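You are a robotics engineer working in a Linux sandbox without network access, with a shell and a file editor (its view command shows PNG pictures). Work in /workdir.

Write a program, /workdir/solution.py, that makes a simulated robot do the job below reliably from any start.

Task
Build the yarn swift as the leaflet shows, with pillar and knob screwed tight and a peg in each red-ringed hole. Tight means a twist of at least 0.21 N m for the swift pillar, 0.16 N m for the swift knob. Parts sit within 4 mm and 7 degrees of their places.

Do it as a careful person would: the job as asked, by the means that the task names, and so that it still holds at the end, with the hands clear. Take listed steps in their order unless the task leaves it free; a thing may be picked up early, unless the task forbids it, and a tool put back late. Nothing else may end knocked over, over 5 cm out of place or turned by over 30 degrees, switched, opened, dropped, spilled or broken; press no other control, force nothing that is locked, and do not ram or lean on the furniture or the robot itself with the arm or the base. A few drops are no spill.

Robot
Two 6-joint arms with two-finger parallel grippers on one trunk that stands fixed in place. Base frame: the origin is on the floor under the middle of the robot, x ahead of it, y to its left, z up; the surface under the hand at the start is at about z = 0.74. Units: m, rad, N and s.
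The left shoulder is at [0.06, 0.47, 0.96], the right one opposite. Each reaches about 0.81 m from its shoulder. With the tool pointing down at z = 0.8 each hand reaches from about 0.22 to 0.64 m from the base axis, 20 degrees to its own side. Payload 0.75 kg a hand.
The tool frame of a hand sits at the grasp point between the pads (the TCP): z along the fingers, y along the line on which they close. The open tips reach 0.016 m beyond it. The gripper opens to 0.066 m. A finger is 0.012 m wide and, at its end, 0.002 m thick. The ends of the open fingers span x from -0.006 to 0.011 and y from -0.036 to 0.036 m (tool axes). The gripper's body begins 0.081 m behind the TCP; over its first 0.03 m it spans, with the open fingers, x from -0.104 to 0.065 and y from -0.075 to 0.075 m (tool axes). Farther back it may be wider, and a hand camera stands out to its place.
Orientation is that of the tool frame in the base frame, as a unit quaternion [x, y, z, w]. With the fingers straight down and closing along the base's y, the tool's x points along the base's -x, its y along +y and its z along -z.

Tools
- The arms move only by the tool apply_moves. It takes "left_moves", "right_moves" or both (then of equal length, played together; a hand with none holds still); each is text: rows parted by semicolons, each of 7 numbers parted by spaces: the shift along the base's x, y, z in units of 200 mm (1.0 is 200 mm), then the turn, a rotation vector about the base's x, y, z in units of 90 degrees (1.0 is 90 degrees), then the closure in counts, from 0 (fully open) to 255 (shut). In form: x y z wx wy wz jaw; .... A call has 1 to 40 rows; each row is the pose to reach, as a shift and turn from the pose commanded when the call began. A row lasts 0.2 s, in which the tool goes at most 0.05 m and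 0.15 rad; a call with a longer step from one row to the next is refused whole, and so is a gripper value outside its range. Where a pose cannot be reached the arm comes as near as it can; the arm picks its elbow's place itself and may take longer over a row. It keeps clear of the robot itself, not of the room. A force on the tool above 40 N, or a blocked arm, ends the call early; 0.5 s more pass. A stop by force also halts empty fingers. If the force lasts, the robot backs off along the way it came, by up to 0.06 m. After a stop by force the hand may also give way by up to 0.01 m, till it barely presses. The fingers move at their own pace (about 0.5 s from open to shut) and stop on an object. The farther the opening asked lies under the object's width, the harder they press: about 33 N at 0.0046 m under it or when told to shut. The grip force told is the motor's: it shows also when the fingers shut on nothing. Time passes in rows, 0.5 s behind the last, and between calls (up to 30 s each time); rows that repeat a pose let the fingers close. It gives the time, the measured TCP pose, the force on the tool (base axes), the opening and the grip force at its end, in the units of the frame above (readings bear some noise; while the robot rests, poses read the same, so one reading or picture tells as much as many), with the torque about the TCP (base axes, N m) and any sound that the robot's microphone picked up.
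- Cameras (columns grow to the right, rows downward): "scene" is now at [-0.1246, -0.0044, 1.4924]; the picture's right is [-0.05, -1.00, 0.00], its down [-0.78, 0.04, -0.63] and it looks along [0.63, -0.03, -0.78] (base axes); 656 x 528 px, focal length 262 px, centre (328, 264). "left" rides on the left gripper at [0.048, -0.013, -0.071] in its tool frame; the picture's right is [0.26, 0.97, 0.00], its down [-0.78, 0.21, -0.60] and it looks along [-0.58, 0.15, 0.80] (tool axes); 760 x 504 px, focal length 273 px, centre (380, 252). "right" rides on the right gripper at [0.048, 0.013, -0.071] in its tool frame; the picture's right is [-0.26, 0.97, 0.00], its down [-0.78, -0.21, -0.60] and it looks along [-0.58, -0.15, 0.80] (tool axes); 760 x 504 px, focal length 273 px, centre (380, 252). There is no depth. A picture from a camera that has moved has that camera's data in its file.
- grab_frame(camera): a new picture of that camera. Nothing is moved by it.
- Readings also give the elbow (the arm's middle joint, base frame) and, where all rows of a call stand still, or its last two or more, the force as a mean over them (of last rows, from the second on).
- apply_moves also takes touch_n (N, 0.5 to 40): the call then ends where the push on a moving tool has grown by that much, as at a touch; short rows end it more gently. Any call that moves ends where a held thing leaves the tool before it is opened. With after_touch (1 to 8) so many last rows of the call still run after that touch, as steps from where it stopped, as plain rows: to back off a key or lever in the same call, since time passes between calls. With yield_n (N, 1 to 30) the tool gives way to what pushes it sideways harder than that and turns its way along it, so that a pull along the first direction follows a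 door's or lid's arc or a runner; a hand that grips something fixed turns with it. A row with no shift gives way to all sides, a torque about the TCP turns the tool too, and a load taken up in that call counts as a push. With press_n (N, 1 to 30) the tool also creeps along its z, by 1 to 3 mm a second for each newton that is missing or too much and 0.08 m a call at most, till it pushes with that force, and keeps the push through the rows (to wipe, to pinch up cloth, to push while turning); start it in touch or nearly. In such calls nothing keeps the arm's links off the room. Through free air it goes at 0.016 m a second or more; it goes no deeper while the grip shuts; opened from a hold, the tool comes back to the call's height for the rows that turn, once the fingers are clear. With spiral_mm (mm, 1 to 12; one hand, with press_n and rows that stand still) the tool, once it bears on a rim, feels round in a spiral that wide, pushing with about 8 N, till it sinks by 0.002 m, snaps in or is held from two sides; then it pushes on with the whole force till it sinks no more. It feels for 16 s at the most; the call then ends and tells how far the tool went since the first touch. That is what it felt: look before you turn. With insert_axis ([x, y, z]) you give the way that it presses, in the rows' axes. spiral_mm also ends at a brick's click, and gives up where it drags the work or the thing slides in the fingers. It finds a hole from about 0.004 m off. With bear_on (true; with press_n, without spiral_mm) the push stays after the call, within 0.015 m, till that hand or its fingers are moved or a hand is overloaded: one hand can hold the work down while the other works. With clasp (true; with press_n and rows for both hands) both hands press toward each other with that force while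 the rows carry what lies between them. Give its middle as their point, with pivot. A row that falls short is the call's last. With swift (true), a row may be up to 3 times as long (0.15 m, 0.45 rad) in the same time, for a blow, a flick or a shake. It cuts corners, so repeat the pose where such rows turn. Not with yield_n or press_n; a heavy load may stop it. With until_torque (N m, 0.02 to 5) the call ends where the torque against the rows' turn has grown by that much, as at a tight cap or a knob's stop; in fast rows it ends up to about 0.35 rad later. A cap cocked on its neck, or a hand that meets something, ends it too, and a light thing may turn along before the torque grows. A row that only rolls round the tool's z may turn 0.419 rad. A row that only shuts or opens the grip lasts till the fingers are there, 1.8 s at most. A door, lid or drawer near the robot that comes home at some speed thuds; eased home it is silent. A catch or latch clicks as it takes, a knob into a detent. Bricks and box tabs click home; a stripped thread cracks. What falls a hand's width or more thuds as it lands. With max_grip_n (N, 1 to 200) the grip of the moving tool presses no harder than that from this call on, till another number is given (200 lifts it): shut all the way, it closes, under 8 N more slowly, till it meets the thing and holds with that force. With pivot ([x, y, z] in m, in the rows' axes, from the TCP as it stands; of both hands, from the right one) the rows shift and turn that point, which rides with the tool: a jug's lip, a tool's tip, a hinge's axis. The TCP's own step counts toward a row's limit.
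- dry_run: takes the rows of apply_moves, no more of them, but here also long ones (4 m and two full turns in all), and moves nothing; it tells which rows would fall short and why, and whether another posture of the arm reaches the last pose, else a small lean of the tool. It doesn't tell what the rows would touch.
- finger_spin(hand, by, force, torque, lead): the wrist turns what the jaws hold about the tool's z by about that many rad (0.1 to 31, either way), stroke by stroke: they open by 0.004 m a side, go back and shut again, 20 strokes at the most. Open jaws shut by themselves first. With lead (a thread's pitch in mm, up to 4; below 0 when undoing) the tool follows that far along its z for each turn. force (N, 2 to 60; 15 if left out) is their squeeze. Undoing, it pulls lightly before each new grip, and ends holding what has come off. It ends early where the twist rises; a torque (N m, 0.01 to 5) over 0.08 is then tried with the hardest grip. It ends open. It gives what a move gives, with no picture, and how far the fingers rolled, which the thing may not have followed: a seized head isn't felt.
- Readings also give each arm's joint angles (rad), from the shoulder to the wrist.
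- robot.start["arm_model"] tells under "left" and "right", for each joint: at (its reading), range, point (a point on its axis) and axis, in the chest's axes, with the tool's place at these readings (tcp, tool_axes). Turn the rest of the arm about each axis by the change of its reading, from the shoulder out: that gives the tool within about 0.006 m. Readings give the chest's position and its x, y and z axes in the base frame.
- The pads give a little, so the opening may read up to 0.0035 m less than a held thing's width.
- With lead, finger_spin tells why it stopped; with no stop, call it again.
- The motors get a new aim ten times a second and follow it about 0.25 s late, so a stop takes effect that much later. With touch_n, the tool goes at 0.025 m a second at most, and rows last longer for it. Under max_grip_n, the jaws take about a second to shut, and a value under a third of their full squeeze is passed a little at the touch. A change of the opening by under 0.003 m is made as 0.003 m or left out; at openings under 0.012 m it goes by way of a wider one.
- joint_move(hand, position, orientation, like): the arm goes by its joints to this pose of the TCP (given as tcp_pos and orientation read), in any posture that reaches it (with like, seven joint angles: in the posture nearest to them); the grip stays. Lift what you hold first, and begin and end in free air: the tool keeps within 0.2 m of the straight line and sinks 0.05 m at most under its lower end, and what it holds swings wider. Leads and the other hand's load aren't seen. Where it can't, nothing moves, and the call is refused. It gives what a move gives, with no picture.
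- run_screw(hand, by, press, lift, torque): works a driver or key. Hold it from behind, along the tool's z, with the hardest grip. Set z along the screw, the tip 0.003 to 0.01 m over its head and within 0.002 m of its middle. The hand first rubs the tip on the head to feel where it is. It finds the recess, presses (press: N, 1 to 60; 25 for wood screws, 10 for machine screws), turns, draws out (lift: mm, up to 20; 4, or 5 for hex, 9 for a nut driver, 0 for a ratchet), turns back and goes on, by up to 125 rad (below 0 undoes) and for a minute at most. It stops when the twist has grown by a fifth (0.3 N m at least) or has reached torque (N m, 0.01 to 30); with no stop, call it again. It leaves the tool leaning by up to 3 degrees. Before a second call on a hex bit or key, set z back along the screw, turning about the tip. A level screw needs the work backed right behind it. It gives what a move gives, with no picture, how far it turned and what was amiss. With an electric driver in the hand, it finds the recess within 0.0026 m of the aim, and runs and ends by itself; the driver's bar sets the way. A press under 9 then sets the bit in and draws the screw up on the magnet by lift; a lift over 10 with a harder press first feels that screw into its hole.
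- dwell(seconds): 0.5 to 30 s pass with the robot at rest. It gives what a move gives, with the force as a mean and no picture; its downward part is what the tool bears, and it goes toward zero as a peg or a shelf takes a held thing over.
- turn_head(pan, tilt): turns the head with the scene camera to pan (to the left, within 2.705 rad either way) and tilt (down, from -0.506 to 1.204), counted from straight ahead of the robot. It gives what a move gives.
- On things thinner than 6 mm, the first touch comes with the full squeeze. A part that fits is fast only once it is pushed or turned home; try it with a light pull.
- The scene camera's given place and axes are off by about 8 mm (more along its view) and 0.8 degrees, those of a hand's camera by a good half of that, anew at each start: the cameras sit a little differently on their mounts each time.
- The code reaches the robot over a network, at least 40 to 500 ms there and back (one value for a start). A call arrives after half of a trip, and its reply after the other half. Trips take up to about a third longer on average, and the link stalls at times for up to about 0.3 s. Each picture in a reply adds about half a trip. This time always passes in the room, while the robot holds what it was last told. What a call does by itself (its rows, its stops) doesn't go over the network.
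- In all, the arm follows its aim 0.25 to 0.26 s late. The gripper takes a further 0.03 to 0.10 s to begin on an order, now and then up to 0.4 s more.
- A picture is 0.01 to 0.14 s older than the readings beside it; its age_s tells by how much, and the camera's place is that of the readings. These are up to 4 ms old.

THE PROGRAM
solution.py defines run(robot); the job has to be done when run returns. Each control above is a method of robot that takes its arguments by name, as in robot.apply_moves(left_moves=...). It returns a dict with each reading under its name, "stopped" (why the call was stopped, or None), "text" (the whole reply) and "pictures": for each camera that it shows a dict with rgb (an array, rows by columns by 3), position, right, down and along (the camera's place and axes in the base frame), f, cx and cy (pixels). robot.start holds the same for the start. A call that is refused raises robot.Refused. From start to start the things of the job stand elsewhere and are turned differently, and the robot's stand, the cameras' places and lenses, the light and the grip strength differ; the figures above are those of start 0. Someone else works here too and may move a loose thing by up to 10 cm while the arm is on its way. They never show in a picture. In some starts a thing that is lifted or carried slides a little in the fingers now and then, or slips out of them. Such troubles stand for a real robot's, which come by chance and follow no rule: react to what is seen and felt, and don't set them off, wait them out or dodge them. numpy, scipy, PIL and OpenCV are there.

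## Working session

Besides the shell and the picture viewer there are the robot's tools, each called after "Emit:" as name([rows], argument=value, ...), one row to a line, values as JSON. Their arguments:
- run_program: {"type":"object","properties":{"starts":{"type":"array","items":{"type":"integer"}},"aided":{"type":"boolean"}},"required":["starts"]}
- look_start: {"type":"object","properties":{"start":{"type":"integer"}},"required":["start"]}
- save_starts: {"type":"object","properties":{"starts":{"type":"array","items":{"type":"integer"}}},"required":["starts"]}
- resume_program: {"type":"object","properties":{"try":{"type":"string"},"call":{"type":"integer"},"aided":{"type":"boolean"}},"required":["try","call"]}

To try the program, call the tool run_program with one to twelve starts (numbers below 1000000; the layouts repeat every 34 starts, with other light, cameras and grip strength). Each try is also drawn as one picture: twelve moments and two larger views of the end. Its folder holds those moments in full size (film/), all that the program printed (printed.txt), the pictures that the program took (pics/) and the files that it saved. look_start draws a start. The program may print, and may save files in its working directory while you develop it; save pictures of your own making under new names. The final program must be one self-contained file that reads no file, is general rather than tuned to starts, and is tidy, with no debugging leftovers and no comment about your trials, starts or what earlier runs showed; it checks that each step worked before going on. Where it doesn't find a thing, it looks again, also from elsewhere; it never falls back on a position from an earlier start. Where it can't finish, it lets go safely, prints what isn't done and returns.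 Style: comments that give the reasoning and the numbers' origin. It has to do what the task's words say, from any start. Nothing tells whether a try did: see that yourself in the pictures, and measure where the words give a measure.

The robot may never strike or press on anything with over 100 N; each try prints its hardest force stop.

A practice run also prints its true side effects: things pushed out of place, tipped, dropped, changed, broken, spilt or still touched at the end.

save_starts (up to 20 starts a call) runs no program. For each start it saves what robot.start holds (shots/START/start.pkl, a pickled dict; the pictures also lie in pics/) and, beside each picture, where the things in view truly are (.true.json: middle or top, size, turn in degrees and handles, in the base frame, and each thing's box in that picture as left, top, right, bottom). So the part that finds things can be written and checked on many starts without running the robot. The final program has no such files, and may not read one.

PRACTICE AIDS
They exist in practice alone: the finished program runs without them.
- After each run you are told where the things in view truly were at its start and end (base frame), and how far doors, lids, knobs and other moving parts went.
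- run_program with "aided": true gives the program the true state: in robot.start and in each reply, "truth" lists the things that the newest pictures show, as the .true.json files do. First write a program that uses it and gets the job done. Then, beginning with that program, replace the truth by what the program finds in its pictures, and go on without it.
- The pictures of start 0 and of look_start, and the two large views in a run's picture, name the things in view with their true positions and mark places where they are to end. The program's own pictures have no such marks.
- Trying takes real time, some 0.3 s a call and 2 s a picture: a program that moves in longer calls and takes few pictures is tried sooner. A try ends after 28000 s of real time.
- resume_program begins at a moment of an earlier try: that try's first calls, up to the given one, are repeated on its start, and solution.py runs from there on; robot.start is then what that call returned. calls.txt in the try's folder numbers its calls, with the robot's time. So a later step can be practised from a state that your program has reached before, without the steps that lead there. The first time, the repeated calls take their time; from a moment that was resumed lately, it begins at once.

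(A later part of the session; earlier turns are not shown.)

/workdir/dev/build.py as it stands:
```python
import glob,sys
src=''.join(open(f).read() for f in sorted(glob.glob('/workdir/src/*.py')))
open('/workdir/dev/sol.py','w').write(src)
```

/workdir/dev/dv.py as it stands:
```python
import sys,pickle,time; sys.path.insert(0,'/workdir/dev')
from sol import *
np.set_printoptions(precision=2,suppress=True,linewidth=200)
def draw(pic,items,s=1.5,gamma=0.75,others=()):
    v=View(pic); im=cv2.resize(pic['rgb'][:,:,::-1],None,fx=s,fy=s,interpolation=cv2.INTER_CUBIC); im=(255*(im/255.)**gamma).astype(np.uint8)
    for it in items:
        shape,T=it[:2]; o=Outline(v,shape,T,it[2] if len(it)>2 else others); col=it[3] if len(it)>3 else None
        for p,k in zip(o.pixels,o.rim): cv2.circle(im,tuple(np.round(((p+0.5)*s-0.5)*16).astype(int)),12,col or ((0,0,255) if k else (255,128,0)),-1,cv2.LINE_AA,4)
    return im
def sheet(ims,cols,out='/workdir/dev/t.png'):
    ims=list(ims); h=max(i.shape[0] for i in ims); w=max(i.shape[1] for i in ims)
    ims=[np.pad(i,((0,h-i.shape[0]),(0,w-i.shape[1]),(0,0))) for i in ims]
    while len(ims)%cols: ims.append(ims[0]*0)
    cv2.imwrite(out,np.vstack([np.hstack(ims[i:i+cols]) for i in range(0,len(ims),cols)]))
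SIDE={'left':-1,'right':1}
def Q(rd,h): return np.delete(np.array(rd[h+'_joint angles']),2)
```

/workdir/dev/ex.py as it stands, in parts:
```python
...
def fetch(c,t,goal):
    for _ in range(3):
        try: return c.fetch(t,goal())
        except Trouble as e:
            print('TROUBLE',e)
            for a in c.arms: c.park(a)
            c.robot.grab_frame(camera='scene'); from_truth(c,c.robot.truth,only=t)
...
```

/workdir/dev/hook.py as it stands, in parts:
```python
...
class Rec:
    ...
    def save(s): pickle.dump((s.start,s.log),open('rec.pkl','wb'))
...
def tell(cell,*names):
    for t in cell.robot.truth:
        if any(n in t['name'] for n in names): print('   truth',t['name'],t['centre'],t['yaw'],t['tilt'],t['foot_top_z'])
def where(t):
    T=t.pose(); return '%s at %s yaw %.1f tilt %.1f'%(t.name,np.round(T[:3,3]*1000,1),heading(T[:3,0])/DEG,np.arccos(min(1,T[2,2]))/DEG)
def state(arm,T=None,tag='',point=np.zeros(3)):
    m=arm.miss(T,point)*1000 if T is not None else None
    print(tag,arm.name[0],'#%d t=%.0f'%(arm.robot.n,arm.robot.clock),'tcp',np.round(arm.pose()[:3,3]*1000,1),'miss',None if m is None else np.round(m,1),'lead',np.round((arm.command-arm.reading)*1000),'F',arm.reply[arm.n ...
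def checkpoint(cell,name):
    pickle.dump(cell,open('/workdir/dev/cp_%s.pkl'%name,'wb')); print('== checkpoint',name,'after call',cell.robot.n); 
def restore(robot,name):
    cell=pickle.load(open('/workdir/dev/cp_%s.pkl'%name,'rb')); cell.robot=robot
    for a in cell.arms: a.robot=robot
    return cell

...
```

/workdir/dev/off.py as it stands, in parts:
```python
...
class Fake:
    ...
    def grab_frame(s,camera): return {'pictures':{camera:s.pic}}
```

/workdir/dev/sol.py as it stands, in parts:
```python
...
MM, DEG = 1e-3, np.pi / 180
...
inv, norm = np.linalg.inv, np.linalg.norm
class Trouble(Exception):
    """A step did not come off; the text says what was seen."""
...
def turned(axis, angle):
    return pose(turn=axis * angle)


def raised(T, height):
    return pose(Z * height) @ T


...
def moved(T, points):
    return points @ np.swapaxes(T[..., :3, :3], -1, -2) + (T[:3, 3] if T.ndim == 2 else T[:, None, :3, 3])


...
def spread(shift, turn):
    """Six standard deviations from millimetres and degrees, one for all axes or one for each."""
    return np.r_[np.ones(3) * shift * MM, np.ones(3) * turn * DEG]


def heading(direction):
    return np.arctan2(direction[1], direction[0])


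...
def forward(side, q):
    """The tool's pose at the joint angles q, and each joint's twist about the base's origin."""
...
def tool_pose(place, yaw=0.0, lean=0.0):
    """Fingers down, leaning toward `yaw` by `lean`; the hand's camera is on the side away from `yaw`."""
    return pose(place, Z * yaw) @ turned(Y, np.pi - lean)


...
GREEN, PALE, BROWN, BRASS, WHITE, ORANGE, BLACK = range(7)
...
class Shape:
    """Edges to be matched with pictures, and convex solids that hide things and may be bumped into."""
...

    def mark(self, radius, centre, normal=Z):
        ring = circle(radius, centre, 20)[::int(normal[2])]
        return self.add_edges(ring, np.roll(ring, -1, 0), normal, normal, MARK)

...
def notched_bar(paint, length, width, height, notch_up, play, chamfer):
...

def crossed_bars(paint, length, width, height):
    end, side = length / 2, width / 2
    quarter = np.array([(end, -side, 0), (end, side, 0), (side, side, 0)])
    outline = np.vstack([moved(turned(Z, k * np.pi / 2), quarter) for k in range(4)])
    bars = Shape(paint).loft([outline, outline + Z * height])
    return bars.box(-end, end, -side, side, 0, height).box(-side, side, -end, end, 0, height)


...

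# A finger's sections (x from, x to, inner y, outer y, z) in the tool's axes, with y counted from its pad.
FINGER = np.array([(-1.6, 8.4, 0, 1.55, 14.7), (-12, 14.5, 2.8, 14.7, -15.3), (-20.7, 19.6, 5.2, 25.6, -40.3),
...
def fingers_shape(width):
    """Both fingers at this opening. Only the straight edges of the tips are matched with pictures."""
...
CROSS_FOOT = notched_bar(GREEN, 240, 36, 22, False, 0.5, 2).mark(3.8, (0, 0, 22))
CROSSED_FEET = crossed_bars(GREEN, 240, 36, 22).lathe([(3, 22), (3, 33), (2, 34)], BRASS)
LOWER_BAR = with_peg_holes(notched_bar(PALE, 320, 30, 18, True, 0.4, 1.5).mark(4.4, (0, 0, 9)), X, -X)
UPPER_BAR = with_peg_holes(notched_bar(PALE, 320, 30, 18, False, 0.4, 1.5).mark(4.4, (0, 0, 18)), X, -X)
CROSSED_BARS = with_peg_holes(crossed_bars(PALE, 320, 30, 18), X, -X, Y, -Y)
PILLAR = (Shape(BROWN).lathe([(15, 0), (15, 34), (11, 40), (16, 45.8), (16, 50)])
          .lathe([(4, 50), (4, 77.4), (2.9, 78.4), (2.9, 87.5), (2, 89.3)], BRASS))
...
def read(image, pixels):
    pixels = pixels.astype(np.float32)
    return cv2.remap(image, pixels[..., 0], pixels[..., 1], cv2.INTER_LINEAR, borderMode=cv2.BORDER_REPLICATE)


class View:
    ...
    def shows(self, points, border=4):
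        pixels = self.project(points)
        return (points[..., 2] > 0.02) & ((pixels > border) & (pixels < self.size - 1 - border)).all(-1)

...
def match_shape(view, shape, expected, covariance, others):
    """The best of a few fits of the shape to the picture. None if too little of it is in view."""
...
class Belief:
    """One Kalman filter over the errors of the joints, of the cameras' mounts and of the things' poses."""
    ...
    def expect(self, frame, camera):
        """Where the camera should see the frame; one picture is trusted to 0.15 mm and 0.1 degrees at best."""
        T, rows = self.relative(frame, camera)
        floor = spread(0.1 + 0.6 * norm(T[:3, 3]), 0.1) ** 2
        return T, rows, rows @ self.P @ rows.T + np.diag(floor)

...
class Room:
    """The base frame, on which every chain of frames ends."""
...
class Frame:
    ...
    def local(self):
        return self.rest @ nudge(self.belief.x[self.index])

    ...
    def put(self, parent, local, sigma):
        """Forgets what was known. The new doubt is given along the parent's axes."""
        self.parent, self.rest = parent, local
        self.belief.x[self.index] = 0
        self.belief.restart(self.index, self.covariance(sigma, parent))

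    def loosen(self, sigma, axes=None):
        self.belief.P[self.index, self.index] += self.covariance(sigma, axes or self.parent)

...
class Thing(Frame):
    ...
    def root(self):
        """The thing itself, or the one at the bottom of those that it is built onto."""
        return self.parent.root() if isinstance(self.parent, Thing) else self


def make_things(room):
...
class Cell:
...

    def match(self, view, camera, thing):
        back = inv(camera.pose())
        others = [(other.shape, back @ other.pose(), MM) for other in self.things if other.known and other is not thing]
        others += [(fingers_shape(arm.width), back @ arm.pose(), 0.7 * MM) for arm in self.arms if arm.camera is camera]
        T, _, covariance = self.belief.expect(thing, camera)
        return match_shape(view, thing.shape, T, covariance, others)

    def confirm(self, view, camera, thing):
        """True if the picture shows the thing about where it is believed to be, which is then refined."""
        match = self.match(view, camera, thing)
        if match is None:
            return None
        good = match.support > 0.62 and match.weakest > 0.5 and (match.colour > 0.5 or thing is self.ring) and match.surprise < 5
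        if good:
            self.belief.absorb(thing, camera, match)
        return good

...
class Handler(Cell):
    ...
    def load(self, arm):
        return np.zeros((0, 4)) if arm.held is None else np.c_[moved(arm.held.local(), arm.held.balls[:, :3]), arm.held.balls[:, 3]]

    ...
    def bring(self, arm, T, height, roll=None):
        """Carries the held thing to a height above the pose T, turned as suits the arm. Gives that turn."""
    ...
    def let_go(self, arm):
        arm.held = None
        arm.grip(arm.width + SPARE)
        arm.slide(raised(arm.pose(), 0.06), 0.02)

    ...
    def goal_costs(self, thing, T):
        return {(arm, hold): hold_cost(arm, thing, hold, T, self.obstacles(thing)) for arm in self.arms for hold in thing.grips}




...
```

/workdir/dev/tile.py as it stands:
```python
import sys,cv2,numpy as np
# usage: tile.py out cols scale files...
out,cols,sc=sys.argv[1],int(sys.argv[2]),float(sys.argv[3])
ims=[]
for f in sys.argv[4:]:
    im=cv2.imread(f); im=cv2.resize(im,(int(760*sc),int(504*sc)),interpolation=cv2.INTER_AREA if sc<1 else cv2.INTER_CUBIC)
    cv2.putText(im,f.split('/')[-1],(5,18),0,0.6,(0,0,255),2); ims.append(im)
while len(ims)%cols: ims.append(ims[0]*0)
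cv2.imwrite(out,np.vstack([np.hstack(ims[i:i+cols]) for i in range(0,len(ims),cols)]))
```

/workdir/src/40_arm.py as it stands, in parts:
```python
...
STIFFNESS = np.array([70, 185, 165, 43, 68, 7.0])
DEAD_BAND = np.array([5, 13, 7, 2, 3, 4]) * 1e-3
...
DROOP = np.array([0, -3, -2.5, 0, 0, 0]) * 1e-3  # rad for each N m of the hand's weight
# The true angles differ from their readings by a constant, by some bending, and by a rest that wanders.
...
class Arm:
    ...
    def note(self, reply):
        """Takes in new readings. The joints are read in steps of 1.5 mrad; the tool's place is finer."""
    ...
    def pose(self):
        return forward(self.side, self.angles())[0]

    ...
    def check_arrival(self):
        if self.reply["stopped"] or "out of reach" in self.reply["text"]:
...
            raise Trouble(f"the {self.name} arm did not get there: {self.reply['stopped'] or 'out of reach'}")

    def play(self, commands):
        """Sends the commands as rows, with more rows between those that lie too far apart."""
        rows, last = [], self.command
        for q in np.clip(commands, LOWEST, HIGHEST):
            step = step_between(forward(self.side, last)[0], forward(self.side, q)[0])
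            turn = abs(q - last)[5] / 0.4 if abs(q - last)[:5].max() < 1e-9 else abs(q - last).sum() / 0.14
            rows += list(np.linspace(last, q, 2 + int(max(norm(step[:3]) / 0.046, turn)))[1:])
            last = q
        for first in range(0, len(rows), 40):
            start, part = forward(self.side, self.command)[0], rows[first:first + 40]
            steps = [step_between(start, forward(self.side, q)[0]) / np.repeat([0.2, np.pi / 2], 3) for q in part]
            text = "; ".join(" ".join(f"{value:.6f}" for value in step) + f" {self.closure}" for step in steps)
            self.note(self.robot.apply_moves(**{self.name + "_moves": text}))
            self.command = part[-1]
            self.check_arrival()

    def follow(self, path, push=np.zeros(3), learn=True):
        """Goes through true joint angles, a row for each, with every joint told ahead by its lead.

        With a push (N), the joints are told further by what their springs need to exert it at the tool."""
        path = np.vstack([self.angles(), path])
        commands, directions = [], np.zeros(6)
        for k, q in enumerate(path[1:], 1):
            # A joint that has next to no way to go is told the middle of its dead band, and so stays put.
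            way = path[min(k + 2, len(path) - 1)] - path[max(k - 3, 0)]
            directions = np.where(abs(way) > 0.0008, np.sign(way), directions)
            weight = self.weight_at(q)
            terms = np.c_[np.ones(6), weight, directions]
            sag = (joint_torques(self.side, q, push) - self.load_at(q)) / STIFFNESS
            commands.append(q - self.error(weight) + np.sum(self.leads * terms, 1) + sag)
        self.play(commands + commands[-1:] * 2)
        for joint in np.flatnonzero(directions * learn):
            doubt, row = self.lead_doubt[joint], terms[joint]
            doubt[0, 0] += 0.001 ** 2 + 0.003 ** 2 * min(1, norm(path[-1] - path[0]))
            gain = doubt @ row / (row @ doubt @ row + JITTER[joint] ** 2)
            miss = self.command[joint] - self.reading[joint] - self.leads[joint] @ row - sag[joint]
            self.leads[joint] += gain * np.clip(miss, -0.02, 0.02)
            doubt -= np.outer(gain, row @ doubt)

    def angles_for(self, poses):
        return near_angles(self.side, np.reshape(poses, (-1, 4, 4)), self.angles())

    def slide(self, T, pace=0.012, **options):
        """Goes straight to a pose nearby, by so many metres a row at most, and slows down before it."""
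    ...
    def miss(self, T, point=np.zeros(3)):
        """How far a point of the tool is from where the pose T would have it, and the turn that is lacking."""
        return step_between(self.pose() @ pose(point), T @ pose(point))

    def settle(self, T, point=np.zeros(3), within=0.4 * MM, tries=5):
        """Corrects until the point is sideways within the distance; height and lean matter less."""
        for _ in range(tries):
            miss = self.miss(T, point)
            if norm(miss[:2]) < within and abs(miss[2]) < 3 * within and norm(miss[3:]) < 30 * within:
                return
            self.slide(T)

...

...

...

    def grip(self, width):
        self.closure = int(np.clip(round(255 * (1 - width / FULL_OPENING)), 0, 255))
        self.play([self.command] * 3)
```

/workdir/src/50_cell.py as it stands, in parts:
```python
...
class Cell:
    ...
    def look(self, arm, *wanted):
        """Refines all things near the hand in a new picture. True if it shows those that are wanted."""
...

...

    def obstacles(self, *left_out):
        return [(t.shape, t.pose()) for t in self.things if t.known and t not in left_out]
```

```bash
cd /workdir; python3 - <<'E'
def sub(f,a,b,n=1):
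    s=open(f).read(); assert a in s,(f,a); open(f,'w').write(s.replace(a,b) if n==0 else s.replace(a,b,n))
f='src/40_arm.py'
sub(f,'''    def play(self, commands, **until):
        """Sends the commands as rows, with more rows between those that lie too far apart. False if `until` ends them."""''','''    def play(self, commands):
        """Sends the commands as rows, with more rows between those that lie too far apart."""''')
sub(f,'''            self.note(self.robot.apply_moves(**{self.name + "_moves": text}, **until))
            self.command = part[-1]
            if until and self.reply["stopped"]:
                self.command = self.reading
                return False
            self.check_arrival()
        return True
''','''            self.note(self.robot.apply_moves(**{self.name + "_moves": text}))
            self.command = part[-1]
            self.check_arrival()
''')
sub(f,'''            self.command = self.reading
            raise''','''            # The motors then hold the arm where it is.
            self.command = self.reading + self.leads[:, 0] + self.leads[:, 1] * self.weight
            raise''')
sub(f,'''    def roll(self, angle, pace, **until):
        """Turns the last joint alone, clockwise as the hand sees it, by so many radians a row."""
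        angles = np.linspace(0, angle, 2 + int(abs(angle) / pace))[1:]
        return self.play(self.command + np.outer([*angles, angle, angle], np.eye(6)[5] * self.side), **until)

    def twist(self):
        """The torque with which the last joint turns clockwise, its own friction included."""
        return -self.torque @ forward(self.side, self.reading)[0][:3, 2]
''','''    def press(self, force):
        self.follow([self.angles()], -force * Z, learn=False)

    def roll(self, angle):
        """Turns the last joint alone, clockwise as the hand sees it."""
        self.play([self.command + np.eye(6)[5] * self.side * angle] * 2)

    def twist(self, readings=0):
        """The clockwise torque on the last joint, its friction included: as last read, or the mean of new readings."""
        torques = [self.robot.dwell(seconds=0.5)[self.name + "_torque"] for _ in range(readings)] or [self.torque]
        return -np.mean(torques, 0) @ forward(self.side, self.reading)[0][:3, 2]
''')
sub(f,'DEAD_BAND = np.array([5, 13, 9, 3, 3, 5])','DEAD_BAND = np.array([5, 13, 7, 2, 3, 4])')
sub(f,'row @ doubt @ row + 0.0015 ** 2','row @ doubt @ row + JITTER[joint] ** 2')
sub(f,'DROOP =','JITTER = np.array([1, 2.5, 3.5, 2, 3.5, 2]) * 1e-3  # stick and slip leave each joint this far off at random\nDROOP =')
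E
cat > src/75_fit.py <<'E'


# ---------------------------------------------------------------- joining parts

PITCH = 1.25 * MM  # of both threads, from how far the pillar sinks in a turn
ROLL_END = 2.8  # a stroke of the last joint runs from minus to plus this angle
PLAY = spread((0.3, 0.3, 0.2), (0.5, 0.5, 0.7))  # how truly a fitted part sits


class Fitter(Handler):
    """Puts parts onto and into each other."""

    def line_up(self, arm, base, place, entry, roll=None):
        """Brings the held part just above where it starts to enter the base, that far above its place on it.

        Gives the tool's pose for each height of the part above that place, as it is believed at the time."""
        thing = arm.held
        spin = self.bring(arm, base.pose() @ place, entry + 0.04, roll)

        def tool(height):
            return raised(base.pose() @ place @ spin, height) @ inv(thing.local())

        for height in (entry + 0.009, entry + 0.003):
            self.require(arm, thing, base)
            arm.slide(tool(height))
        arm.settle(tool(entry + 0.003), thing.local()[:3, 3])
        return tool

    def sink(self, arm, tool, height):
        """Lowers the held part to a height, but never by more than 8 mm past what stops it. Gives the height reached."""
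        point = arm.held.local()[:3, 3]
        now = -arm.miss(tool(0), point)[2]
        while now > height + 1.5 * MM:
            before = now
            arm.slide(tool(max(height - 2 * MM, now - 0.008)), 0.004, learn=False)
            now = -arm.miss(tool(0), point)[2]
            if before - now < MM:
                break
        return now

    def work_in(self, arm, tool, height):
        """Lowers the held part, and circles it under a light push where it catches. Gives the height reached."""
        now = self.sink(arm, tool, height)
        for radius in (1.5 * MM, 2.5 * MM, 3.5 * MM):
            if now < height + 1.5 * MM:
                break
            circling = [pose(radius * min(1, (16 - k) / 4) * turned(Z, k * np.pi / 5)[:3, 0]) for k in range(17)]
            arm.follow(arm.angles_for(circling @ tool(now - 0.004)), learn=False)
            now = self.sink(arm, tool, height)
        return now

    def regrip(self, arm, thing, level):
        """Takes a part that is on its thread anew, with the last joint turned back and its axis on the part's.

        Gives the torque that the joint's own friction shows."""
        arm.press(0)
        arm.grip(0.046)
        arm.roll(-ROLL_END - 0.1 - arm.side * arm.reading[5])
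        arm.roll(0.1)
        idle = arm.twist(3)
        self.require(arm, thing.root(), thing)
        # The pads lie a little off the joint's axis, toward the camera.
        T = tool_pose(moved(thing.pose(), level * Z), heading(-arm.pose()[:3, 0])) @ pose(-MM * X)
        arm.slide(T)
        arm.settle(T, within=0.8 * MM, tries=3)
        arm.grip(0)
        return idle

    def run_down(self, arm, height, idle):
        """One stroke, in short steps where the seat may be near. True if the twist rose."""
        arm.press(8)
        while arm.side * arm.reading[5] < ROLL_END - 0.1:
            step = min(np.clip((height - 0.9 * MM) / PITCH * 2 * np.pi, 0.25, 1.4), ROLL_END - arm.side * arm.reading[5])
            arm.roll(step)
            height -= step / (2 * np.pi) * PITCH
            if arm.twist() > idle + 0.14:
                return True
        return False
E
python3 - <<'E'
def sub(f,a,b,n=1):
    s=open(f).read(); assert a in s,(f,a); open(f,'w').write(s.replace(a,b) if n==0 else s.replace(a,b,n))
sub('/workdir/src/50_cell.py','''    def obstacles(''','''    def require(self, arm, *wanted):
        if not self.look(arm, *wanted):
            raise Trouble(f"the {arm.name} camera does not show the {' and the '.join(t.name for t in wanted)} as expected")

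    def obstacles(''')
E
python3 dev/build.py
cat >> dev/ex.py <<'E'
def screw(c,a,p,base,place,entry,thread,level,n=14):
    robot=c.robot
    def tr(): robot.grab_frame(camera='scene'); tell(c,p.name,'studded')
    tool=c.line_up(a,base,place,entry,roll=-2.8*a.side); P=p.local()[:3,3]; state(a,tool(entry+.003),'near',P)
    h=c.sink(a,tool,thread); state(a,tool(0),'down',P); idle=.05; tr()
    for stroke in range(8):
        rose=c.run_down(a,h,idle); state(a,None,'rolled %s %.2f'%(rose,a.twist())); tr()
        if stroke==0: h=-a.miss(tool(0),P)[2]; a.held=None
        else: h-=.001
        c.foot.loosen(spread((2,2,0),(0,0,4))); p.put(base,raised(place,h),spread((.4,.4,1),(.5,.5,.1)))
        if rose and a.side*a.reading[5]<2.2: break
        idle=c.regrip(a,p,level); h=p.local()[2,3]-place[2,3]; state(a,None,'regrip idle %.3f h %.2f'%(idle,h*1000))
        if rose: break
    a.press(10)
    for k in range(n):
        a.roll(.04); state(a,None,'  tight %.2f %.2f'%(a.twist(),a.twist(3))); tr()
    a.press(0); c.let_go(a); c.look(a,p); print(where(p),p.local()[2,3]*1000)
def slip_on(c,t,base,place,entry,sigma=PLAY):
    a=fetch(c,t,lambda:c.goal_costs(t,base.pose()@place))
    tool=c.line_up(a,base,place,entry); P=t.local()[:3,3]; state(a,tool(entry+.003),'near',P)
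    print('sunk to',c.sink(a,tool,0)); state(a,tool(0),'down',P)
    print('worked to',c.work_in(a,tool,0)); state(a,tool(0),'down',P)
    c.foot.loosen(spread((1,1,0),(0,0,1))); c.look(a,t,base); state(a,tool(0),'looked',P); a.press(0)
    t.put(base,place,sigma+spread((0,0,2),0)); c.let_go(a); c.look(a,t); print(where(t),t.local()[:3,3]*1000); tell(c,t.name.split()[-1],'studded')
E
cat > solution.py <<'E'
import sys; sys.path.insert(0,'/workdir/dev')
from ex import *
def run(robot):
    robot=Rec(robot); robot.n=97
    try: go(robot)
    finally: robot.save()
def go(robot):
    c=restore(robot,'c'); a=c.left; p=c.pillar
    c.pillar.shape=PILLAR; c.foot.shape=CROSSED_FEET; c.cross.known=False
    screw(c,a,p,c.foot,pose(Z*.022),.012,.005,.055)
    checkpoint(c,'g')
    slip_on(c,c.ring,p,pose(Z*.05),.0395)
    checkpoint(c,'h')
    slip_on(c,c.lower,p,pose(Z*.059,Z*np.pi/4),.0305)
    checkpoint(c,'i')
    c.lower.loosen(spread(0,(0,0,3)))
    slip_on(c,c.upper,c.lower,turned(Z,np.pi/2),.0215)
    checkpoint(c,'j')
E
```

```text
(no output)
```

Emit:
resume_program(try="016_start5", call=97, aided=true)

```text
start 5: the program crashed; ended at 458 s after 232 calls; force stops 0; side effects: swift arm1 is still touched; picture: runs/023_start5/film.png
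truly, at the start (base frame, m): studded swift foot middle [0.387, -0.013, 0.757], turned 89.0 degrees; cross foot middle [0.462, -0.479, 0.751], turned 20.0 degrees; bearing ring middle [0.302, 0.141, 0.744], turned 3.0 degrees; swift arm middle [0.434, -0.327, 0.749], turned 2.0 degrees; swift arm middle [0.472, -0.384, 0.749], turned 0.0 degrees; yarn peg middle [0.4, 0.383, 0.793], turned -68.0 degrees; yarn peg middle [0.419, 0.336, 0.793], turned -68.0 degrees; yarn peg middle [0.437, 0.29, 0.793], turned -68.0 degrees; yarn peg middle [0.456, 0.243, 0.793], turned -68.0 degrees; swift pillar middle [0.306, 0.346, 0.756], turned -113.0 degrees; swift knob middle [0.454, 0.146, 0.752], turned -117.0 degrees; peg block middle [0.428, 0.313, 0.75], turned -68.0 degrees; leaflet middle [0.692, 0.068, 0.873], turned -84.0 degrees
truly, at the end (base frame, m): studded swift foot middle [0.382, -0.003, 0.757], turned 83.0 degrees; cross foot middle [0.382, -0.003, 0.751], turned 174.0 degrees; bearing ring middle [0.382, -0.003, 0.816], turned 17.0 degrees; swift arm middle [0.377, -0.008, 0.888], turned -51.0 degrees; swift arm middle [0.472, -0.384, 0.749], turned 0.0 degrees; yarn peg middle [0.4, 0.383, 0.793], turned -68.0 degrees; yarn peg middle [0.419, 0.336, 0.793], turned -68.0 degrees; yarn peg middle [0.437, 0.29, 0.793], turned -68.0 degrees; yarn peg middle [0.456, 0.243, 0.793], turned -68.0 degrees; swift pillar middle [0.382, -0.003, 0.807], turned -118.0 degrees; swift knob middle [0.454, 0.146, 0.752], turned -117.0 degrees; leaflet middle [0.692, 0.068, 0.873], turned -84.0 degrees; peg block middle [0.428, 0.313, 0.75], turned -68.0 degrees
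n l #302 t=413 tcp [381.   -0.5 857.3] miss [ -0.7   0.4 -28.1   2.    1.7  -0.3] lead [  1. -10.   7.   0. -16.   2.] F [0.2, -0.4, 9.1] T [0.16, 0.13, -0.04] w 0.0304
worked to 0.0006430810793731645
down l #310 t=432 tcp [380.6  -1.1 829.8] miss [-0.4  1.1 -0.6  5.1  1.4 -1.1] lead [  1. -12.  -4.  -3.  -1.   3.] F [1.0, -2.3, 4.8] T [0.11, 0.14, 0.05] w 0.0304
   look 311 l foot 91/76/84 z1.2 d1.0 | pillar 77/71/74 z0.6 d0.1 | lower 98/92/96 z1.8 d1.6 | ring 89/87/98 z0.2 d0.0 | knob 63/55/64 z1.1 d0.6
looked l #311 t=432 tcp [380.8  -0.4 829.7] miss [-0.1  0.3 -0.6  2.   2.1  0.9] lead [  1. -12.  -4.  -3.  -1.   3.] F [1.0, -2.3, 4.8] T [0.11, 0.14, 0.05] w 0.0304
   look 315 l foot 88/71/89 z0.9 d0.3 | pillar 81/74/75 z0.2 d0.1 | **block 100/0/99 z0.1 d0.1 | ring 98/97/100 z1.9 d1.2 | knob 64/54/93 z0.4 d0.2
bearing ring at [381.7  -1.6 812.9] yaw 84.1 tilt 0.2 [ 0.1   0.38 50.71]
   truth studded swift foot [0.382, -0.003, 0.757] 83.0 0 [0.74, 0.774]
   truth bearing ring [0.382, -0.003, 0.816] 17.0 0 [0.812, 0.821]
== checkpoint h after call 315
>> take #315 t=438 right lower arm grip(lean 0 at [34.  0. 22.])
   look 320 r lower 99/97/89 z1.6 d1.2 | upper 96/91/87 z0.8 d0.3
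   look 322 r lower 99/98/91 z0.6 d0.0 | upper 96/94/84 z1.3 d0.2
   look 326 r lower 97/87/92 z0.3 d0.2 | upper 96/92/77 z1.3 d0.6
>> bring #326 t=454 right T[382.  -2. 821.] z[-0.  0.  1.] 0.07050000000000001 None
   look 329 r lower 97/91/87 z0.4 d0.1 | foot 99/98/99 z0.9 d1.3 | ring 100/96/100 z1.1 d0.5
Traceback (most recent call last):
  File "solution.py", line 5, in run
    try: go(robot)
         ~~^^^^^^^
  File "solution.py", line 14, in go
    slip_on(c,c.lower,p,pose(Z*.059,Z*np.pi/4),.0305)
    ~~~~~~~^^^^^^^^^^^^^^^^^^^^^^^^^^^^^^^^^^^^^^^^^^
  File "/workdir/dev/ex.py", line 43, in slip_on
    tool=c.line_up(a,base,place,entry); P=t.local()[:3,3]; state(a,tool(entry+.003),'near',P)
  File "/workdir/dev/sol.py", line 1167, in line_up
    self.require(arm, thing, base)
    ~~~~~~~~~~~~^^^^^^^^^^^^^^^^^^
  File "/workdir/dev/sol.py", line 930, in require
    raise Trouble(f"the {arm.name} camera does not show the {' and the '.join(t.name for t in wanted)} as expected")
sol.Trouble: the right camera does not show the lower arm and the pillar as expected
```

```bash
cd /workdir; cat runs/023_start5/printed.txt | cut -c1-200 | head -190
```

```text
>> bring #97 t=0 left T[389. -12. 762.] z[-0. -0.  1.] 0.052000000000000005 2.8
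   look 101 l foot 95/90/87 z1.9 d2.3 | pillar 88/86/83 z1.2 d0.3 | ring 88/74/100 z0.3 d0.2
   look 103 l foot 96/89/86 z2.1 d1.0 | pillar 88/87/84 z0.9 d0.2 | ring 70/53/99 z0.4 d0.2
near l #104 t=160 tcp [388.7 -10.8 812.6] miss [-0.2  0.1 -0.2  1.3 -0.7  2.3] lead [ -6. -13.  -7.   2.  -1.  -1.] F [-2.3, 3.1, 0.6] T [0.09, 0.01, 0.07] w 0.0286
down l #106 t=164 tcp [388.9 -11.9 802.9] miss [-0.5  1.4 -5.6  6.7  0.5  2. ] lead [ -0. -11.  -5.  -5.   0.   6.] F [0.3, -2.0, 1.5] T [0.06, 0.05, 0.03] w 0.0286
   truth studded swift foot [0.388, -0.013, 0.757] 89.0 0 [0.74, 0.774]
   truth swift pillar [0.389, -0.015, 0.812] -105.0 3 [0.766, 0.858]
rolled False 0.12 l #112 t=172 tcp [387.  -10.9 800.1] miss None lead [-2. -1. -1.  2. -1. -3.] F [-0.1, 0.0, 7.5] T [-0.03, -0.13, 0.12] w 0.0286
   truth studded swift foot [0.388, -0.012, 0.757] 88.0 0 [0.74, 0.774]
   truth swift pillar [0.388, -0.012, 0.81] 14.0 0 [0.765, 0.854]
   look 121 l foot 92/80/84 z2.1 d1.9 | pillar 89/83/74 z1.2 d0.7 | block 100/64/97 z1.1 d1.0
regrip idle 0.007 h 3.39 l #124 t=191 tcp [387.8 -10.4 819.2] miss None lead [  0. -35. -15.  -1.   7.   1.] F [3.2, -7.0, -3.0] T [0.04, 0.06, -0.02] w 0.0304
rolled False 0.06 l #129 t=199 tcp [387.4 -11.1 816.9] miss None lead [-1.  1. -4.  0.  7. -0.] F [2.0, -4.6, 9.8] T [0.09, 0.09, 0.06] w 0.0304
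   truth studded swift foot [0.388, -0.013, 0.757] 89.0 0 [0.74, 0.774]
   truth swift pillar [0.388, -0.013, 0.809] 56.0 0 [0.764, 0.854]
   look 138 l foot 91/74/86 z0.7 d0.2 | pillar 85/81/73 z0.8 d0.3 | block 94/59/98 z1.0 d1.3 | ring 91/85/85 z1.0 d0.6
regrip idle 0.043 h 2.20 l #140 t=215 tcp [387.1  -8.7 818.1] miss None lead [ -1. -36. -11.   0.  -1.   2.] F [-1.0, 0.8, 0.0] T [-0.08, -0.05, 0.03] w 0.0304
rolled False 0.08 l #145 t=223 tcp [385.   -8.  816.7] miss None lead [-3.  2. -5.  1.  0. -4.] F [-3.0, 1.7, 9.6] T [0.08, -0.19, 0.08] w 0.0304
   truth studded swift foot [0.386, -0.01, 0.757] 88.0 0 [0.74, 0.774]
   truth swift pillar [0.386, -0.01, 0.808] 14.0 0 [0.763, 0.852]
   look 154 l foot 96/92/87 z1.0 d2.0 | pillar 81/76/72 z0.8 d0.4 | block 97/63/97 z0.4 d0.5 | ring 81/70/84 z1.2 d0.6
regrip idle 0.043 h 1.29 l #159 t=243 tcp [386.5  -8.1 818.1] miss None lead [  5. -14. -12.  -1.   7.   2.] F [1.7, -1.2, 2.6] T [-0.01, -0.15, 0.02] w 0.0304
rolled False 0.08 l #177 t=265 tcp [382.8  -6.2 816.4] miss None lead [-3. -1. -2.  1. -8. -4.] F [-4.9, 7.3, 7.9] T [0.11, -0.19, 0.08] w 0.0304
   truth studded swift foot [0.385, -0.008, 0.757] 87.0 0 [0.74, 0.774]
   truth swift pillar [0.385, -0.008, 0.807] 52.0 0 [0.762, 0.852]
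   look 186 l foot 94/86/84 z2.3 d4.6 | pillar 79/68/77 z0.9 d0.4 | block 97/63/98 z0.4 d0.4 | ring 88/79/83 z0.9 d0.5
regrip idle 0.027 h 0.23 l #189 t=282 tcp [384.2  -5.4 816.2] miss None lead [ -0. -35. -14.  -0.  10.   2.] F [5.3, -8.6, -0.1] T [0.04, -0.03, 0.04] w 0.0304
rolled True 0.23 l #201 t=296 tcp [383.2  -4.8 815.7] miss None lead [ -0.  -1.  -1.  -0.   4. -13.] F [-3.1, 3.8, 6.8] T [-0.1, -0.03, 0.23] w 0.0304
   truth studded swift foot [0.382, -0.005, 0.757] 86.0 0 [0.74, 0.774]
   truth swift pillar [0.382, -0.005, 0.807] -105.0 0 [0.762, 0.851]
  tight 0.21 0.15 l #207 t=303 tcp [383.2  -4.8 815.6] miss None lead [  0.   3.   7.   0.   4. -12.] F [1.1, -0.7, 10.5] T [0.08, -0.08, 0.21] w 0.0304
   truth studded swift foot [0.382, -0.004, 0.757] 86.0 0 [0.74, 0.774]
   truth swift pillar [0.382, -0.004, 0.807] -106.0 0 [0.762, 0.851]
  tight 0.31 0.20 l #212 t=308 tcp [383.   -4.8 815.6] miss None lead [  0.   4.   5.  -1.   4. -16.] F [1.0, -1.8, 10.2] T [0.03, -0.04, 0.31] w 0.0304
   truth studded swift foot [0.382, -0.004, 0.757] 86.0 0 [0.74, 0.774]
   truth swift pillar [0.382, -0.004, 0.807] -108.0 0 [0.762, 0.851]
  tight 0.31 0.21 l #217 t=313 tcp [382.9  -4.8 815.5] miss None lead [  0.   4.   5.  -1.   4. -13.] F [0.5, -1.7, 10.8] T [0.0, -0.07, 0.31] w 0.0304
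   truth studded swift foot [0.382, -0.004, 0.757] 86.0 0 [0.74, 0.774]
   truth swift pillar [0.382, -0.004, 0.807] -110.0 0 [0.762, 0.851]
  tight 0.29 0.19 l #222 t=318 tcp [382.6  -4.6 815.4] miss None lead [  1.   4.   5.  -3.   3. -16.] F [0.7, -0.6, 10.0] T [0.0, -0.06, 0.29] w 0.0302
   truth studded swift foot [0.382, -0.004, 0.757] 86.0 0 [0.74, 0.774]
   truth swift pillar [0.382, -0.004, 0.807] -110.0 0 [0.762, 0.851]
  tight 0.25 0.21 l #227 t=323 tcp [382.8  -4.3 814.9] miss None lead [  1.   3.   6.  -3.   3. -10.] F [-1.9, 2.4, 9.0] T [-0.02, -0.12, 0.25] w 0.0304
   truth studded swift foot [0.382, -0.004, 0.757] 86.0 0 [0.74, 0.774]
   truth swift pillar [0.382, -0.004, 0.807] -110.0 0 [0.762, 0.851]
  tight 0.29 0.24 l #232 t=329 tcp [382.8  -4.3 814.6] miss None lead [  1.   2.   5.  -3.   3. -18.] F [1.3, -3.8, 11.8] T [0.02, 0.08, 0.29] w 0.0304
   truth studded swift foot [0.382, -0.004, 0.757] 86.0 0 [0.74, 0.774]
   truth swift pillar [0.382, -0.004, 0.807] -111.0 0 [0.762, 0.851]
  tight 0.32 0.25 l #237 t=334 tcp [382.6  -3.9 814.5] miss None lead [  1.   3.   4.  -3.   2. -14.] F [-2.9, 3.2, 9.1] T [-0.04, -0.17, 0.32] w 0.0304
   truth studded swift foot [0.382, -0.004, 0.757] 86.0 0 [0.74, 0.774]
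   truth swift pillar [0.382, -0.004, 0.807] -112.0 0 [0.762, 0.851]
  tight 0.43 0.32 l #242 t=339 tcp [382.6  -3.9 814.4] miss None lead [  1.   2.   6.  -3.   1. -20.] F [3.4, -4.5, 11.4] T [-0.01, 0.08, 0.43] w 0.0304
   truth studded swift foot [0.382, -0.004, 0.757] 86.0 0 [0.74, 0.774]
   truth swift pillar [0.382, -0.004, 0.807] -113.0 0 [0.762, 0.851]
  tight 0.47 0.32 l #247 t=344 tcp [382.6  -4.2 814.3] miss None lead [  1.   3.   4.  -2.   4. -21.] F [2.6, -4.5, 11.3] T [0.06, 0.11, 0.47] w 0.0304
   truth studded swift foot [0.382, -0.004, 0.757] 86.0 0 [0.74, 0.774]
   truth swift pillar [0.382, -0.004, 0.807] -114.0 0 [0.762, 0.851]
  tight 0.40 0.31 l #252 t=350 tcp [382.2  -3.5 814.4] miss None lead [  1.   4.   2.  -1.   1. -19.] F [-2.4, 1.9, 9.4] T [-0.02, -0.15, 0.4] w 0.0304
   truth studded swift foot [0.382, -0.004, 0.757] 85.0 0 [0.74, 0.774]
   truth swift pillar [0.382, -0.004, 0.807] -116.0 0 [0.762, 0.851]
  tight 0.23 0.20 l #257 t=355 tcp [381.8  -2.7 811.5] miss None lead [  1.  -1.   2.  -1.   1. -15.] F [0.8, -0.1, 7.7] T [0.02, 0.03, 0.23] w 0.0286
   truth studded swift foot [0.382, -0.003, 0.757] 84.0 0 [0.74, 0.774]
   truth swift pillar [0.382, -0.003, 0.807] -117.0 0 [0.762, 0.851]
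  tight 0.38 0.26 l #262 t=360 tcp [381.8  -2.7 811.2] miss None lead [  0.  -2.   2.   1.   1. -20.] F [1.6, -3.6, 9.1] T [0.08, 0.06, 0.38] w 0.0286
   truth studded swift foot [0.382, -0.003, 0.757] 84.0 0 [0.74, 0.774]
   truth swift pillar [0.382, -0.003, 0.807] -118.0 0 [0.762, 0.851]
  tight 0.35 0.28 l #267 t=365 tcp [381.8  -2.8 811. ] miss None lead [  0.   0.  -4.   0.   7. -17.] F [2.9, -5.6, 10.0] T [0.06, 0.01, 0.35] w 0.0286
   truth studded swift foot [0.382, -0.003, 0.757] 84.0 0 [0.74, 0.774]
   truth swift pillar [0.382, -0.003, 0.807] -118.0 0 [0.762, 0.851]
  tight 0.28 0.22 l #272 t=370 tcp [381.6  -1.9 810.9] miss None lead [  0.   0.  -3.   2.   3. -17.] F [-0.8, 0.0, 9.6] T [0.01, -0.01, 0.28] w 0.0286
   truth studded swift foot [0.382, -0.002, 0.757] 83.0 0 [0.74, 0.774]
   truth swift pillar [0.382, -0.002, 0.807] -119.0 0 [0.762, 0.851]
   look 277 l foot 91/84/92 z2.8 d6.1 | pillar 82/78/85 z1.7 d1.3
pillar at [381.7  -2.2 762.1] yaw 83.9 tilt 0.2 22.130945212377366
== checkpoint g after call 277
>> take #277 t=376 left bearing ring grip(lean 0 at [-0.  0. 17.])
   look 281 l foot 79/69/97 z1.3 d1.4 | block 100/98/99 z1.5 d1.4 | **p4 59/28/87 z0.5 d0.6 | pillar 94/88/97 z1.1 d0.5 | ring 95/94/79 z1.7 d0.8
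   look 283 l foot 77/60/97 z0.4 d0.2 | block 100/96/99 z0.7 d0.3 | pillar 94/94/89 z0.8 d0.3 | ring 95/94/77 z0.9 d0.3
   look 287 l foot 88/74/99 z1.0 d0.6 | block 100/98/98 z0.7 d0.2 | **p4 78/28/97 z0.8 d0.9 | pillar 96/91/96 z0.8 d0.3 | ring 94/95/93 z1.3 d1.4
>> bring #287 t=390 left T[382.  -2. 812.] z[-0.  0.  1.] 0.0795 None
   look 290 l foot 89/70/92 z1.3 d1.4 | block 100/76/99 z1.9 d1.2 | pillar 74/71/91 z1.1 d0.4 | ring 94/90/96 z0.9 d0.2 | knob 65/58/93 z0.6 d0.3
   look 292 l foot 85/60/86 z1.2 d0.5 | pillar 73/68/93 z0.6 d0.2 | ring 91/88/98 z0.4 d0.1 | knob 62/53/93 z0.4 d0.2
near l #298 t=406 tcp [380.7   0.1 872.9] miss [-0.4 -0.2 -1.2  0.1  0.5 -0.8] lead [  1. -15.  -5.   0.   1.   2.] F [1.6, -1.9, 0.9] T [-0.03, 0.01, -0.03] w 0.0304
sunk to 0.028136927977784554
down l #302 t=413 tcp [381.   -0.5 857.3] miss [ -0.7   0.4 -28.1   2.    1.7  -0.3] lead [  1. -10.   7.   0. -16.   2.] F [0.2, -0.4, 9.1] T [0.16, 0.13, -0.04] w 0.0304
worked to 0.0006430810793731645
down l #310 t=432 tcp [380.6  -1.1 829.8] miss [-0.4  1.1 -0.6  5.1  1.4 -1.1] lead [  1. -12.  -4.  -3.  -1.   3.] F [1.0, -2.3, 4.8] T [0.11, 0.14, 0.05] w 0.0304
   look 311 l foot 91/76/84 z1.2 d1.0 | pillar 77/71/74 z0.6 d0.1 | lower 98/92/96 z1.8 d1.6 | ring 89/87/98 z0.2 d0.0 | knob 63/55/64 z1.1 d0.6
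looked l #311 t=432 tcp [380.8  -0.4 829.7] miss [-0.1  0.3 -0.6  2.   2.1  0.9] lead [  1. -12.  -4.  -3.  -1.   3.] F [1.0, -2.3, 4.8] T [0.11, 0.14, 0.05] w 0.0304
   look 315 l foot 88/71/89 z0.9 d0.3 | pillar 81/74/75 z0.2 d0.1 | **block 100/0/99 z0.1 d0.1 | ring 98/97/100 z1.9 d1.2 | knob 64/54/93 z0.4 d0.2
bearing ring at [381.7  -1.6 812.9] yaw 84.1 tilt 0.2 [ 0.1   0.38 50.71]
   truth studded swift foot [0.382, -0.003, 0.757] 83.0 0 [0.74, 0.774]
   truth bearing ring [0.382, -0.003, 0.816] 17.0 0 [0.812, 0.821]
== checkpoint h after call 315
>> take #315 t=438 right lower arm grip(lean 0 at [34.  0. 22.])
   look 320 r lower 99/97/89 z1.6 d1.2 | upper 96/91/87 z0.8 d0.3
   look 322 r lower 99/98/91 z0.6 d0.0 | upper 96/94/84 z1.3 d0.2
   look 326 r lower 97/87/92 z0.3 d0.2 | upper 96/92/77 z1.3 d0.6
>> bring #326 t=454 right T[382.  -2. 821.] z[-0.  0.  1.] 0.07050000000000001 None
   look 329 r lower 97/91/87 z0.4 d0.1 | foot 99/98/99 z0.9 d1.3 | ring 100/96/100 z1.1 d0.5
Traceback (most recent call last):
  File "solution.py", line 5, in run
    try: go(robot)
         ~~^^^^^^^
  File "solution.py", line 14, in go
    slip_on(c,c.lower,p,pose(Z*.059,Z*np.pi/4),.0305)
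    ~~~~~~~^^^^^^^^^^^^^^^^^^^^^^^^^^^^^^^^^^^^^^^^^^
  File "/workdir/dev/ex.py", line 43, in slip_on
    tool=c.line_up(a,base,place,entry); P=t.local()[:3,3]; state(a,tool(entry+.003),'near',P)
  File "/workdir/dev/sol.py", line 1167, in line_up
    self.require(arm, thing, base)
    ~~~~~~~~~~~~^^^^^^^^^^^^^^^^^^
  File "/workdir/dev/sol.py", line 930, in require
    raise Trouble(f"the {arm.name} camera does not show the {' and the '.join(t.name for t in wanted)} as expected")
sol.Trouble: the right camera does not show the lower arm and the pillar as expected
```

```bash
cd /workdir/runs/023_start5/ov; python3 /workdir/dev/tile.py /workdir/dev/t.png 2 1.1 281.jpg 292.jpg 315.jpg 329.jpg
```

```text
(no output)
```

View /workdir/dev/t.png

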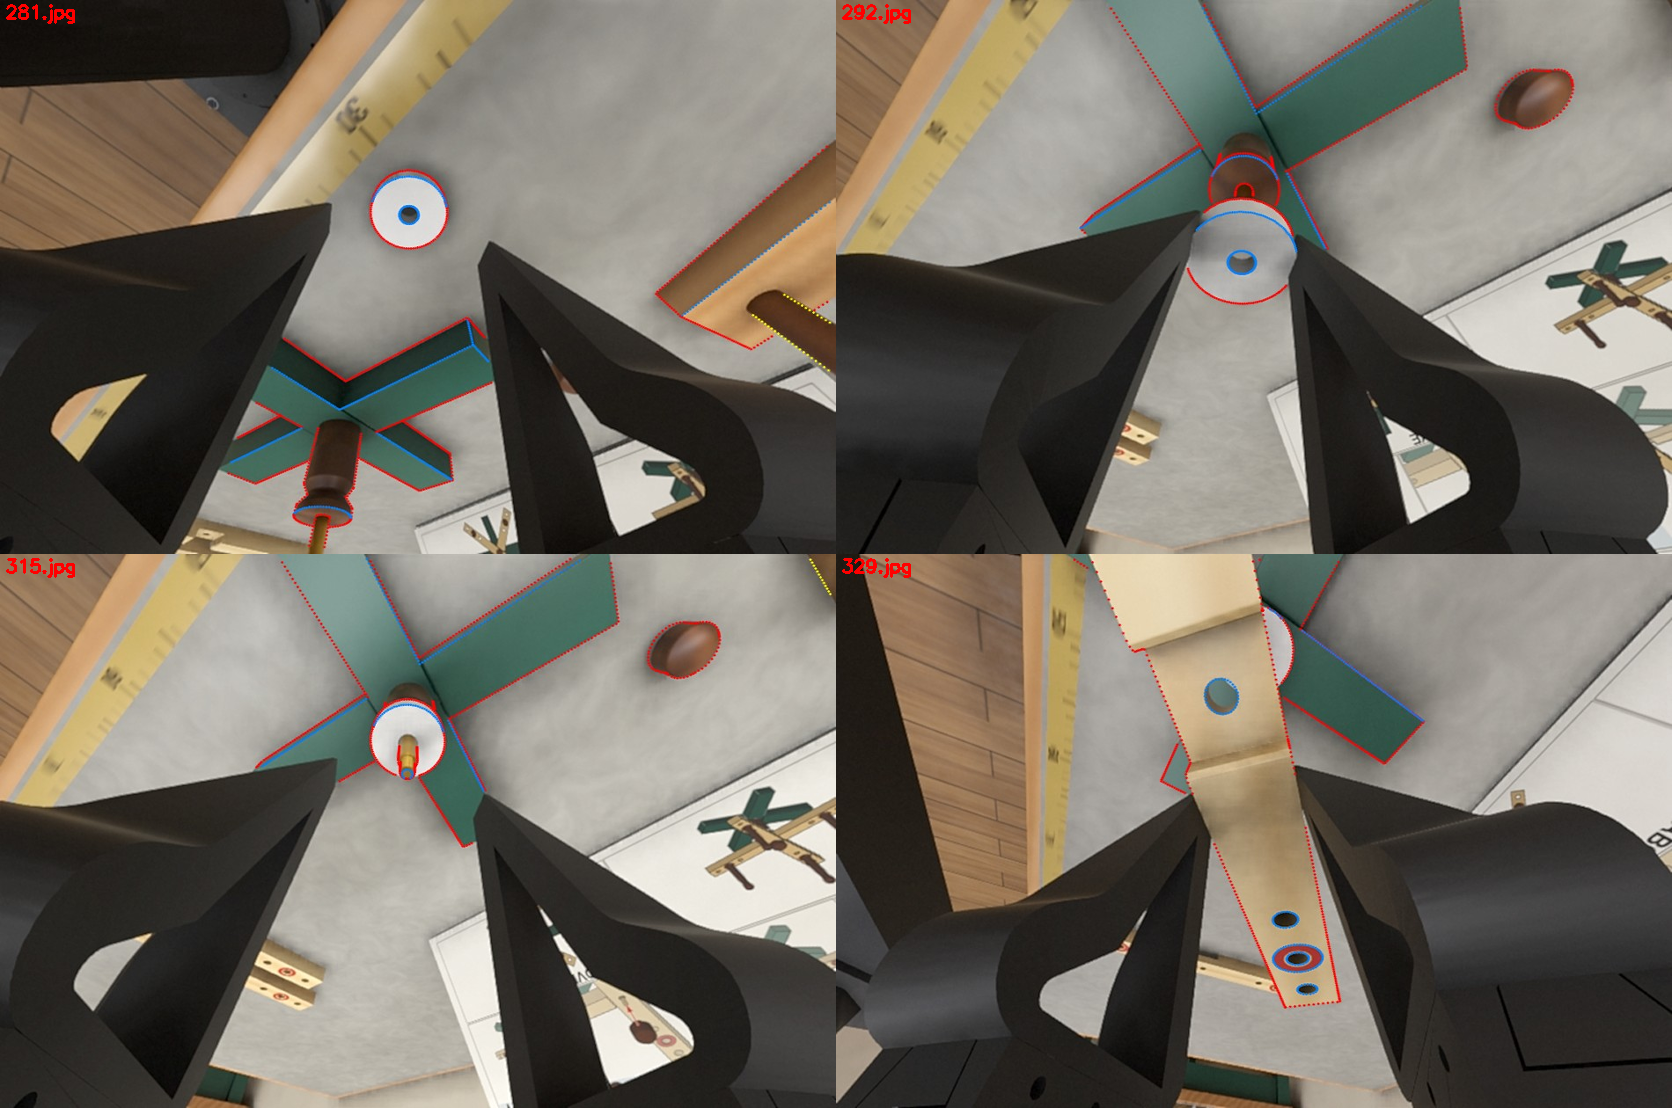

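```bash
cd /workdir; cat > dev/ed.py <<'E'
def sub(f,a,b,n=1):
    f=f if f.startswith('/') else __import__('glob').glob('/workdir/src/%s*'%f)[0]
    s=open(f).read(); assert a in s,(f,a); open(f,'w').write(s.replace(a,b) if n==0 else s.replace(a,b,n))
def between(f,a,b,new):
    f=f if f.startswith('/') else __import__('glob').glob('/workdir/src/%s*'%f)[0]
    s=open(f).read(); i=s.index(a); j=s.index(b,i) if b else len(s); open(f,'w').write(s[:i]+new+s[j:])
E
cd dev; python3 - <<'E'
from ed import *
between('20','def crossed_bars','# A finger','''def swift_arm(notch_up):
    arm = notched_bar(PALE, 320, 30, 18, notch_up, 0.4, 1.5).mark(4.4, (0, 0, 9 if notch_up else 18))
    for sign in (-1, 1):
        for radius, x in ((5.1, 85), (5.1, 114), (5.1, 143), (11.3, 114)):
            arm.mark(radius, (sign * x, 0, 18))
    return arm


''')
between('20','CROSSED_FEET =','PILLAR =','LOWER_BAR, UPPER_BAR = swift_arm(True), swift_arm(False)\n')
sub('20','''    def mark(self''','''    def joined(self, other, T):
        """A new shape of this one and the other, which has the pose T in its axes."""
        both = Shape(self.paint)
        placed = np.c_[moved(T, other.edges[:, :3]), moved(T, other.edges[:, 3:6]), other.edges[:, 6:9] @ T[:3, :3].T,
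                       other.edges[:, 9:12] @ T[:3, :3].T, other.edges[:, 12:]]
        both.edges = np.vstack([self.edges, placed])
        both.planes = self.planes + [planes @ inv(T) for planes in other.planes]
        return both

    def mark(self''')
between('50','    def match(self','    def confirm(','''    def match(self, view, camera, thing):
        """A bar is matched together with the one that crosses it, as their ends are often out of view."""
        back, shape, members = inv(camera.pose()), thing.shape, [thing]
        for mate in (self.cross, self.upper):
            if mate.parent is thing:
                shape, members = shape.joined(mate.shape, mate.local()), [thing, mate]
        others = [(other.shape, back @ other.pose(), MM) for other in self.things if other.known and other not in members]
        others += [(fingers_shape(arm.width), back @ arm.pose(), 0.7 * MM) for arm in self.arms if arm.camera is camera]
        T, _, covariance = self.belief.expect(thing, camera)
        return match_shape(view, shape, T, covariance, others)

''')
sub('75','self.require(arm, thing, base)','self.require(arm, thing, self.foot if base is self.pillar else base)')
sub('/workdir/dev/ex.py','c.look(a,t,base); state','c.look(a,t); state')
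sub('/workdir/dev/hook.py',"    cell=pickle.load(open('/workdir/dev/cp_%s.pkl'%name,'rb')); cell.robot=robot\n","""    cell=pickle.load(open('/workdir/dev/cp_%s.pkl'%name,'rb')); cell.robot=robot
    for t,n in zip(cell.things,make_things(Room(Belief()))): t.shape,t.balls,t.grips,t.rests=n.shape,n.balls,n.grips,n.rests
""")
sub('/workdir/dev/hook.py',"def restore(robot,name):","sol.CROSSED_FEET=None\ndef restore(robot,name):")
E
cd ..; python3 dev/build.py
cat > solution.py <<'E'
import sys; sys.path.insert(0,'/workdir/dev')
from ex import *
def run(robot):
    robot=Rec(robot); robot.n=315
    try: go(robot)
    finally: robot.save()
def go(robot):
    c=restore(robot,'h'); p=c.pillar; c.cross.known=True; c.cross.loosen(spread(.2,(0,0,1)))
    slip_on(c,c.lower,p,pose(Z*.059,Z*np.pi/4),.0305)
    checkpoint(c,'i')
    c.lower.loosen(spread(0,(0,0,3)))
    slip_on(c,c.upper,c.lower,turned(Z,np.pi/2),.0215)
    checkpoint(c,'j')
    a=fetch(c,c.knob,lambda:{k:v for k,v in c.goal_costs(c.knob,p.pose()@pose(Z*.078)).items() if k[1] is c.knob.grips[0]})
    checkpoint(c,'k')
    screw(c,a,c.knob,p,pose(Z*.078),.012,.005,.018+.006)
    checkpoint(c,'l')
E
```

```text
(no output)
```

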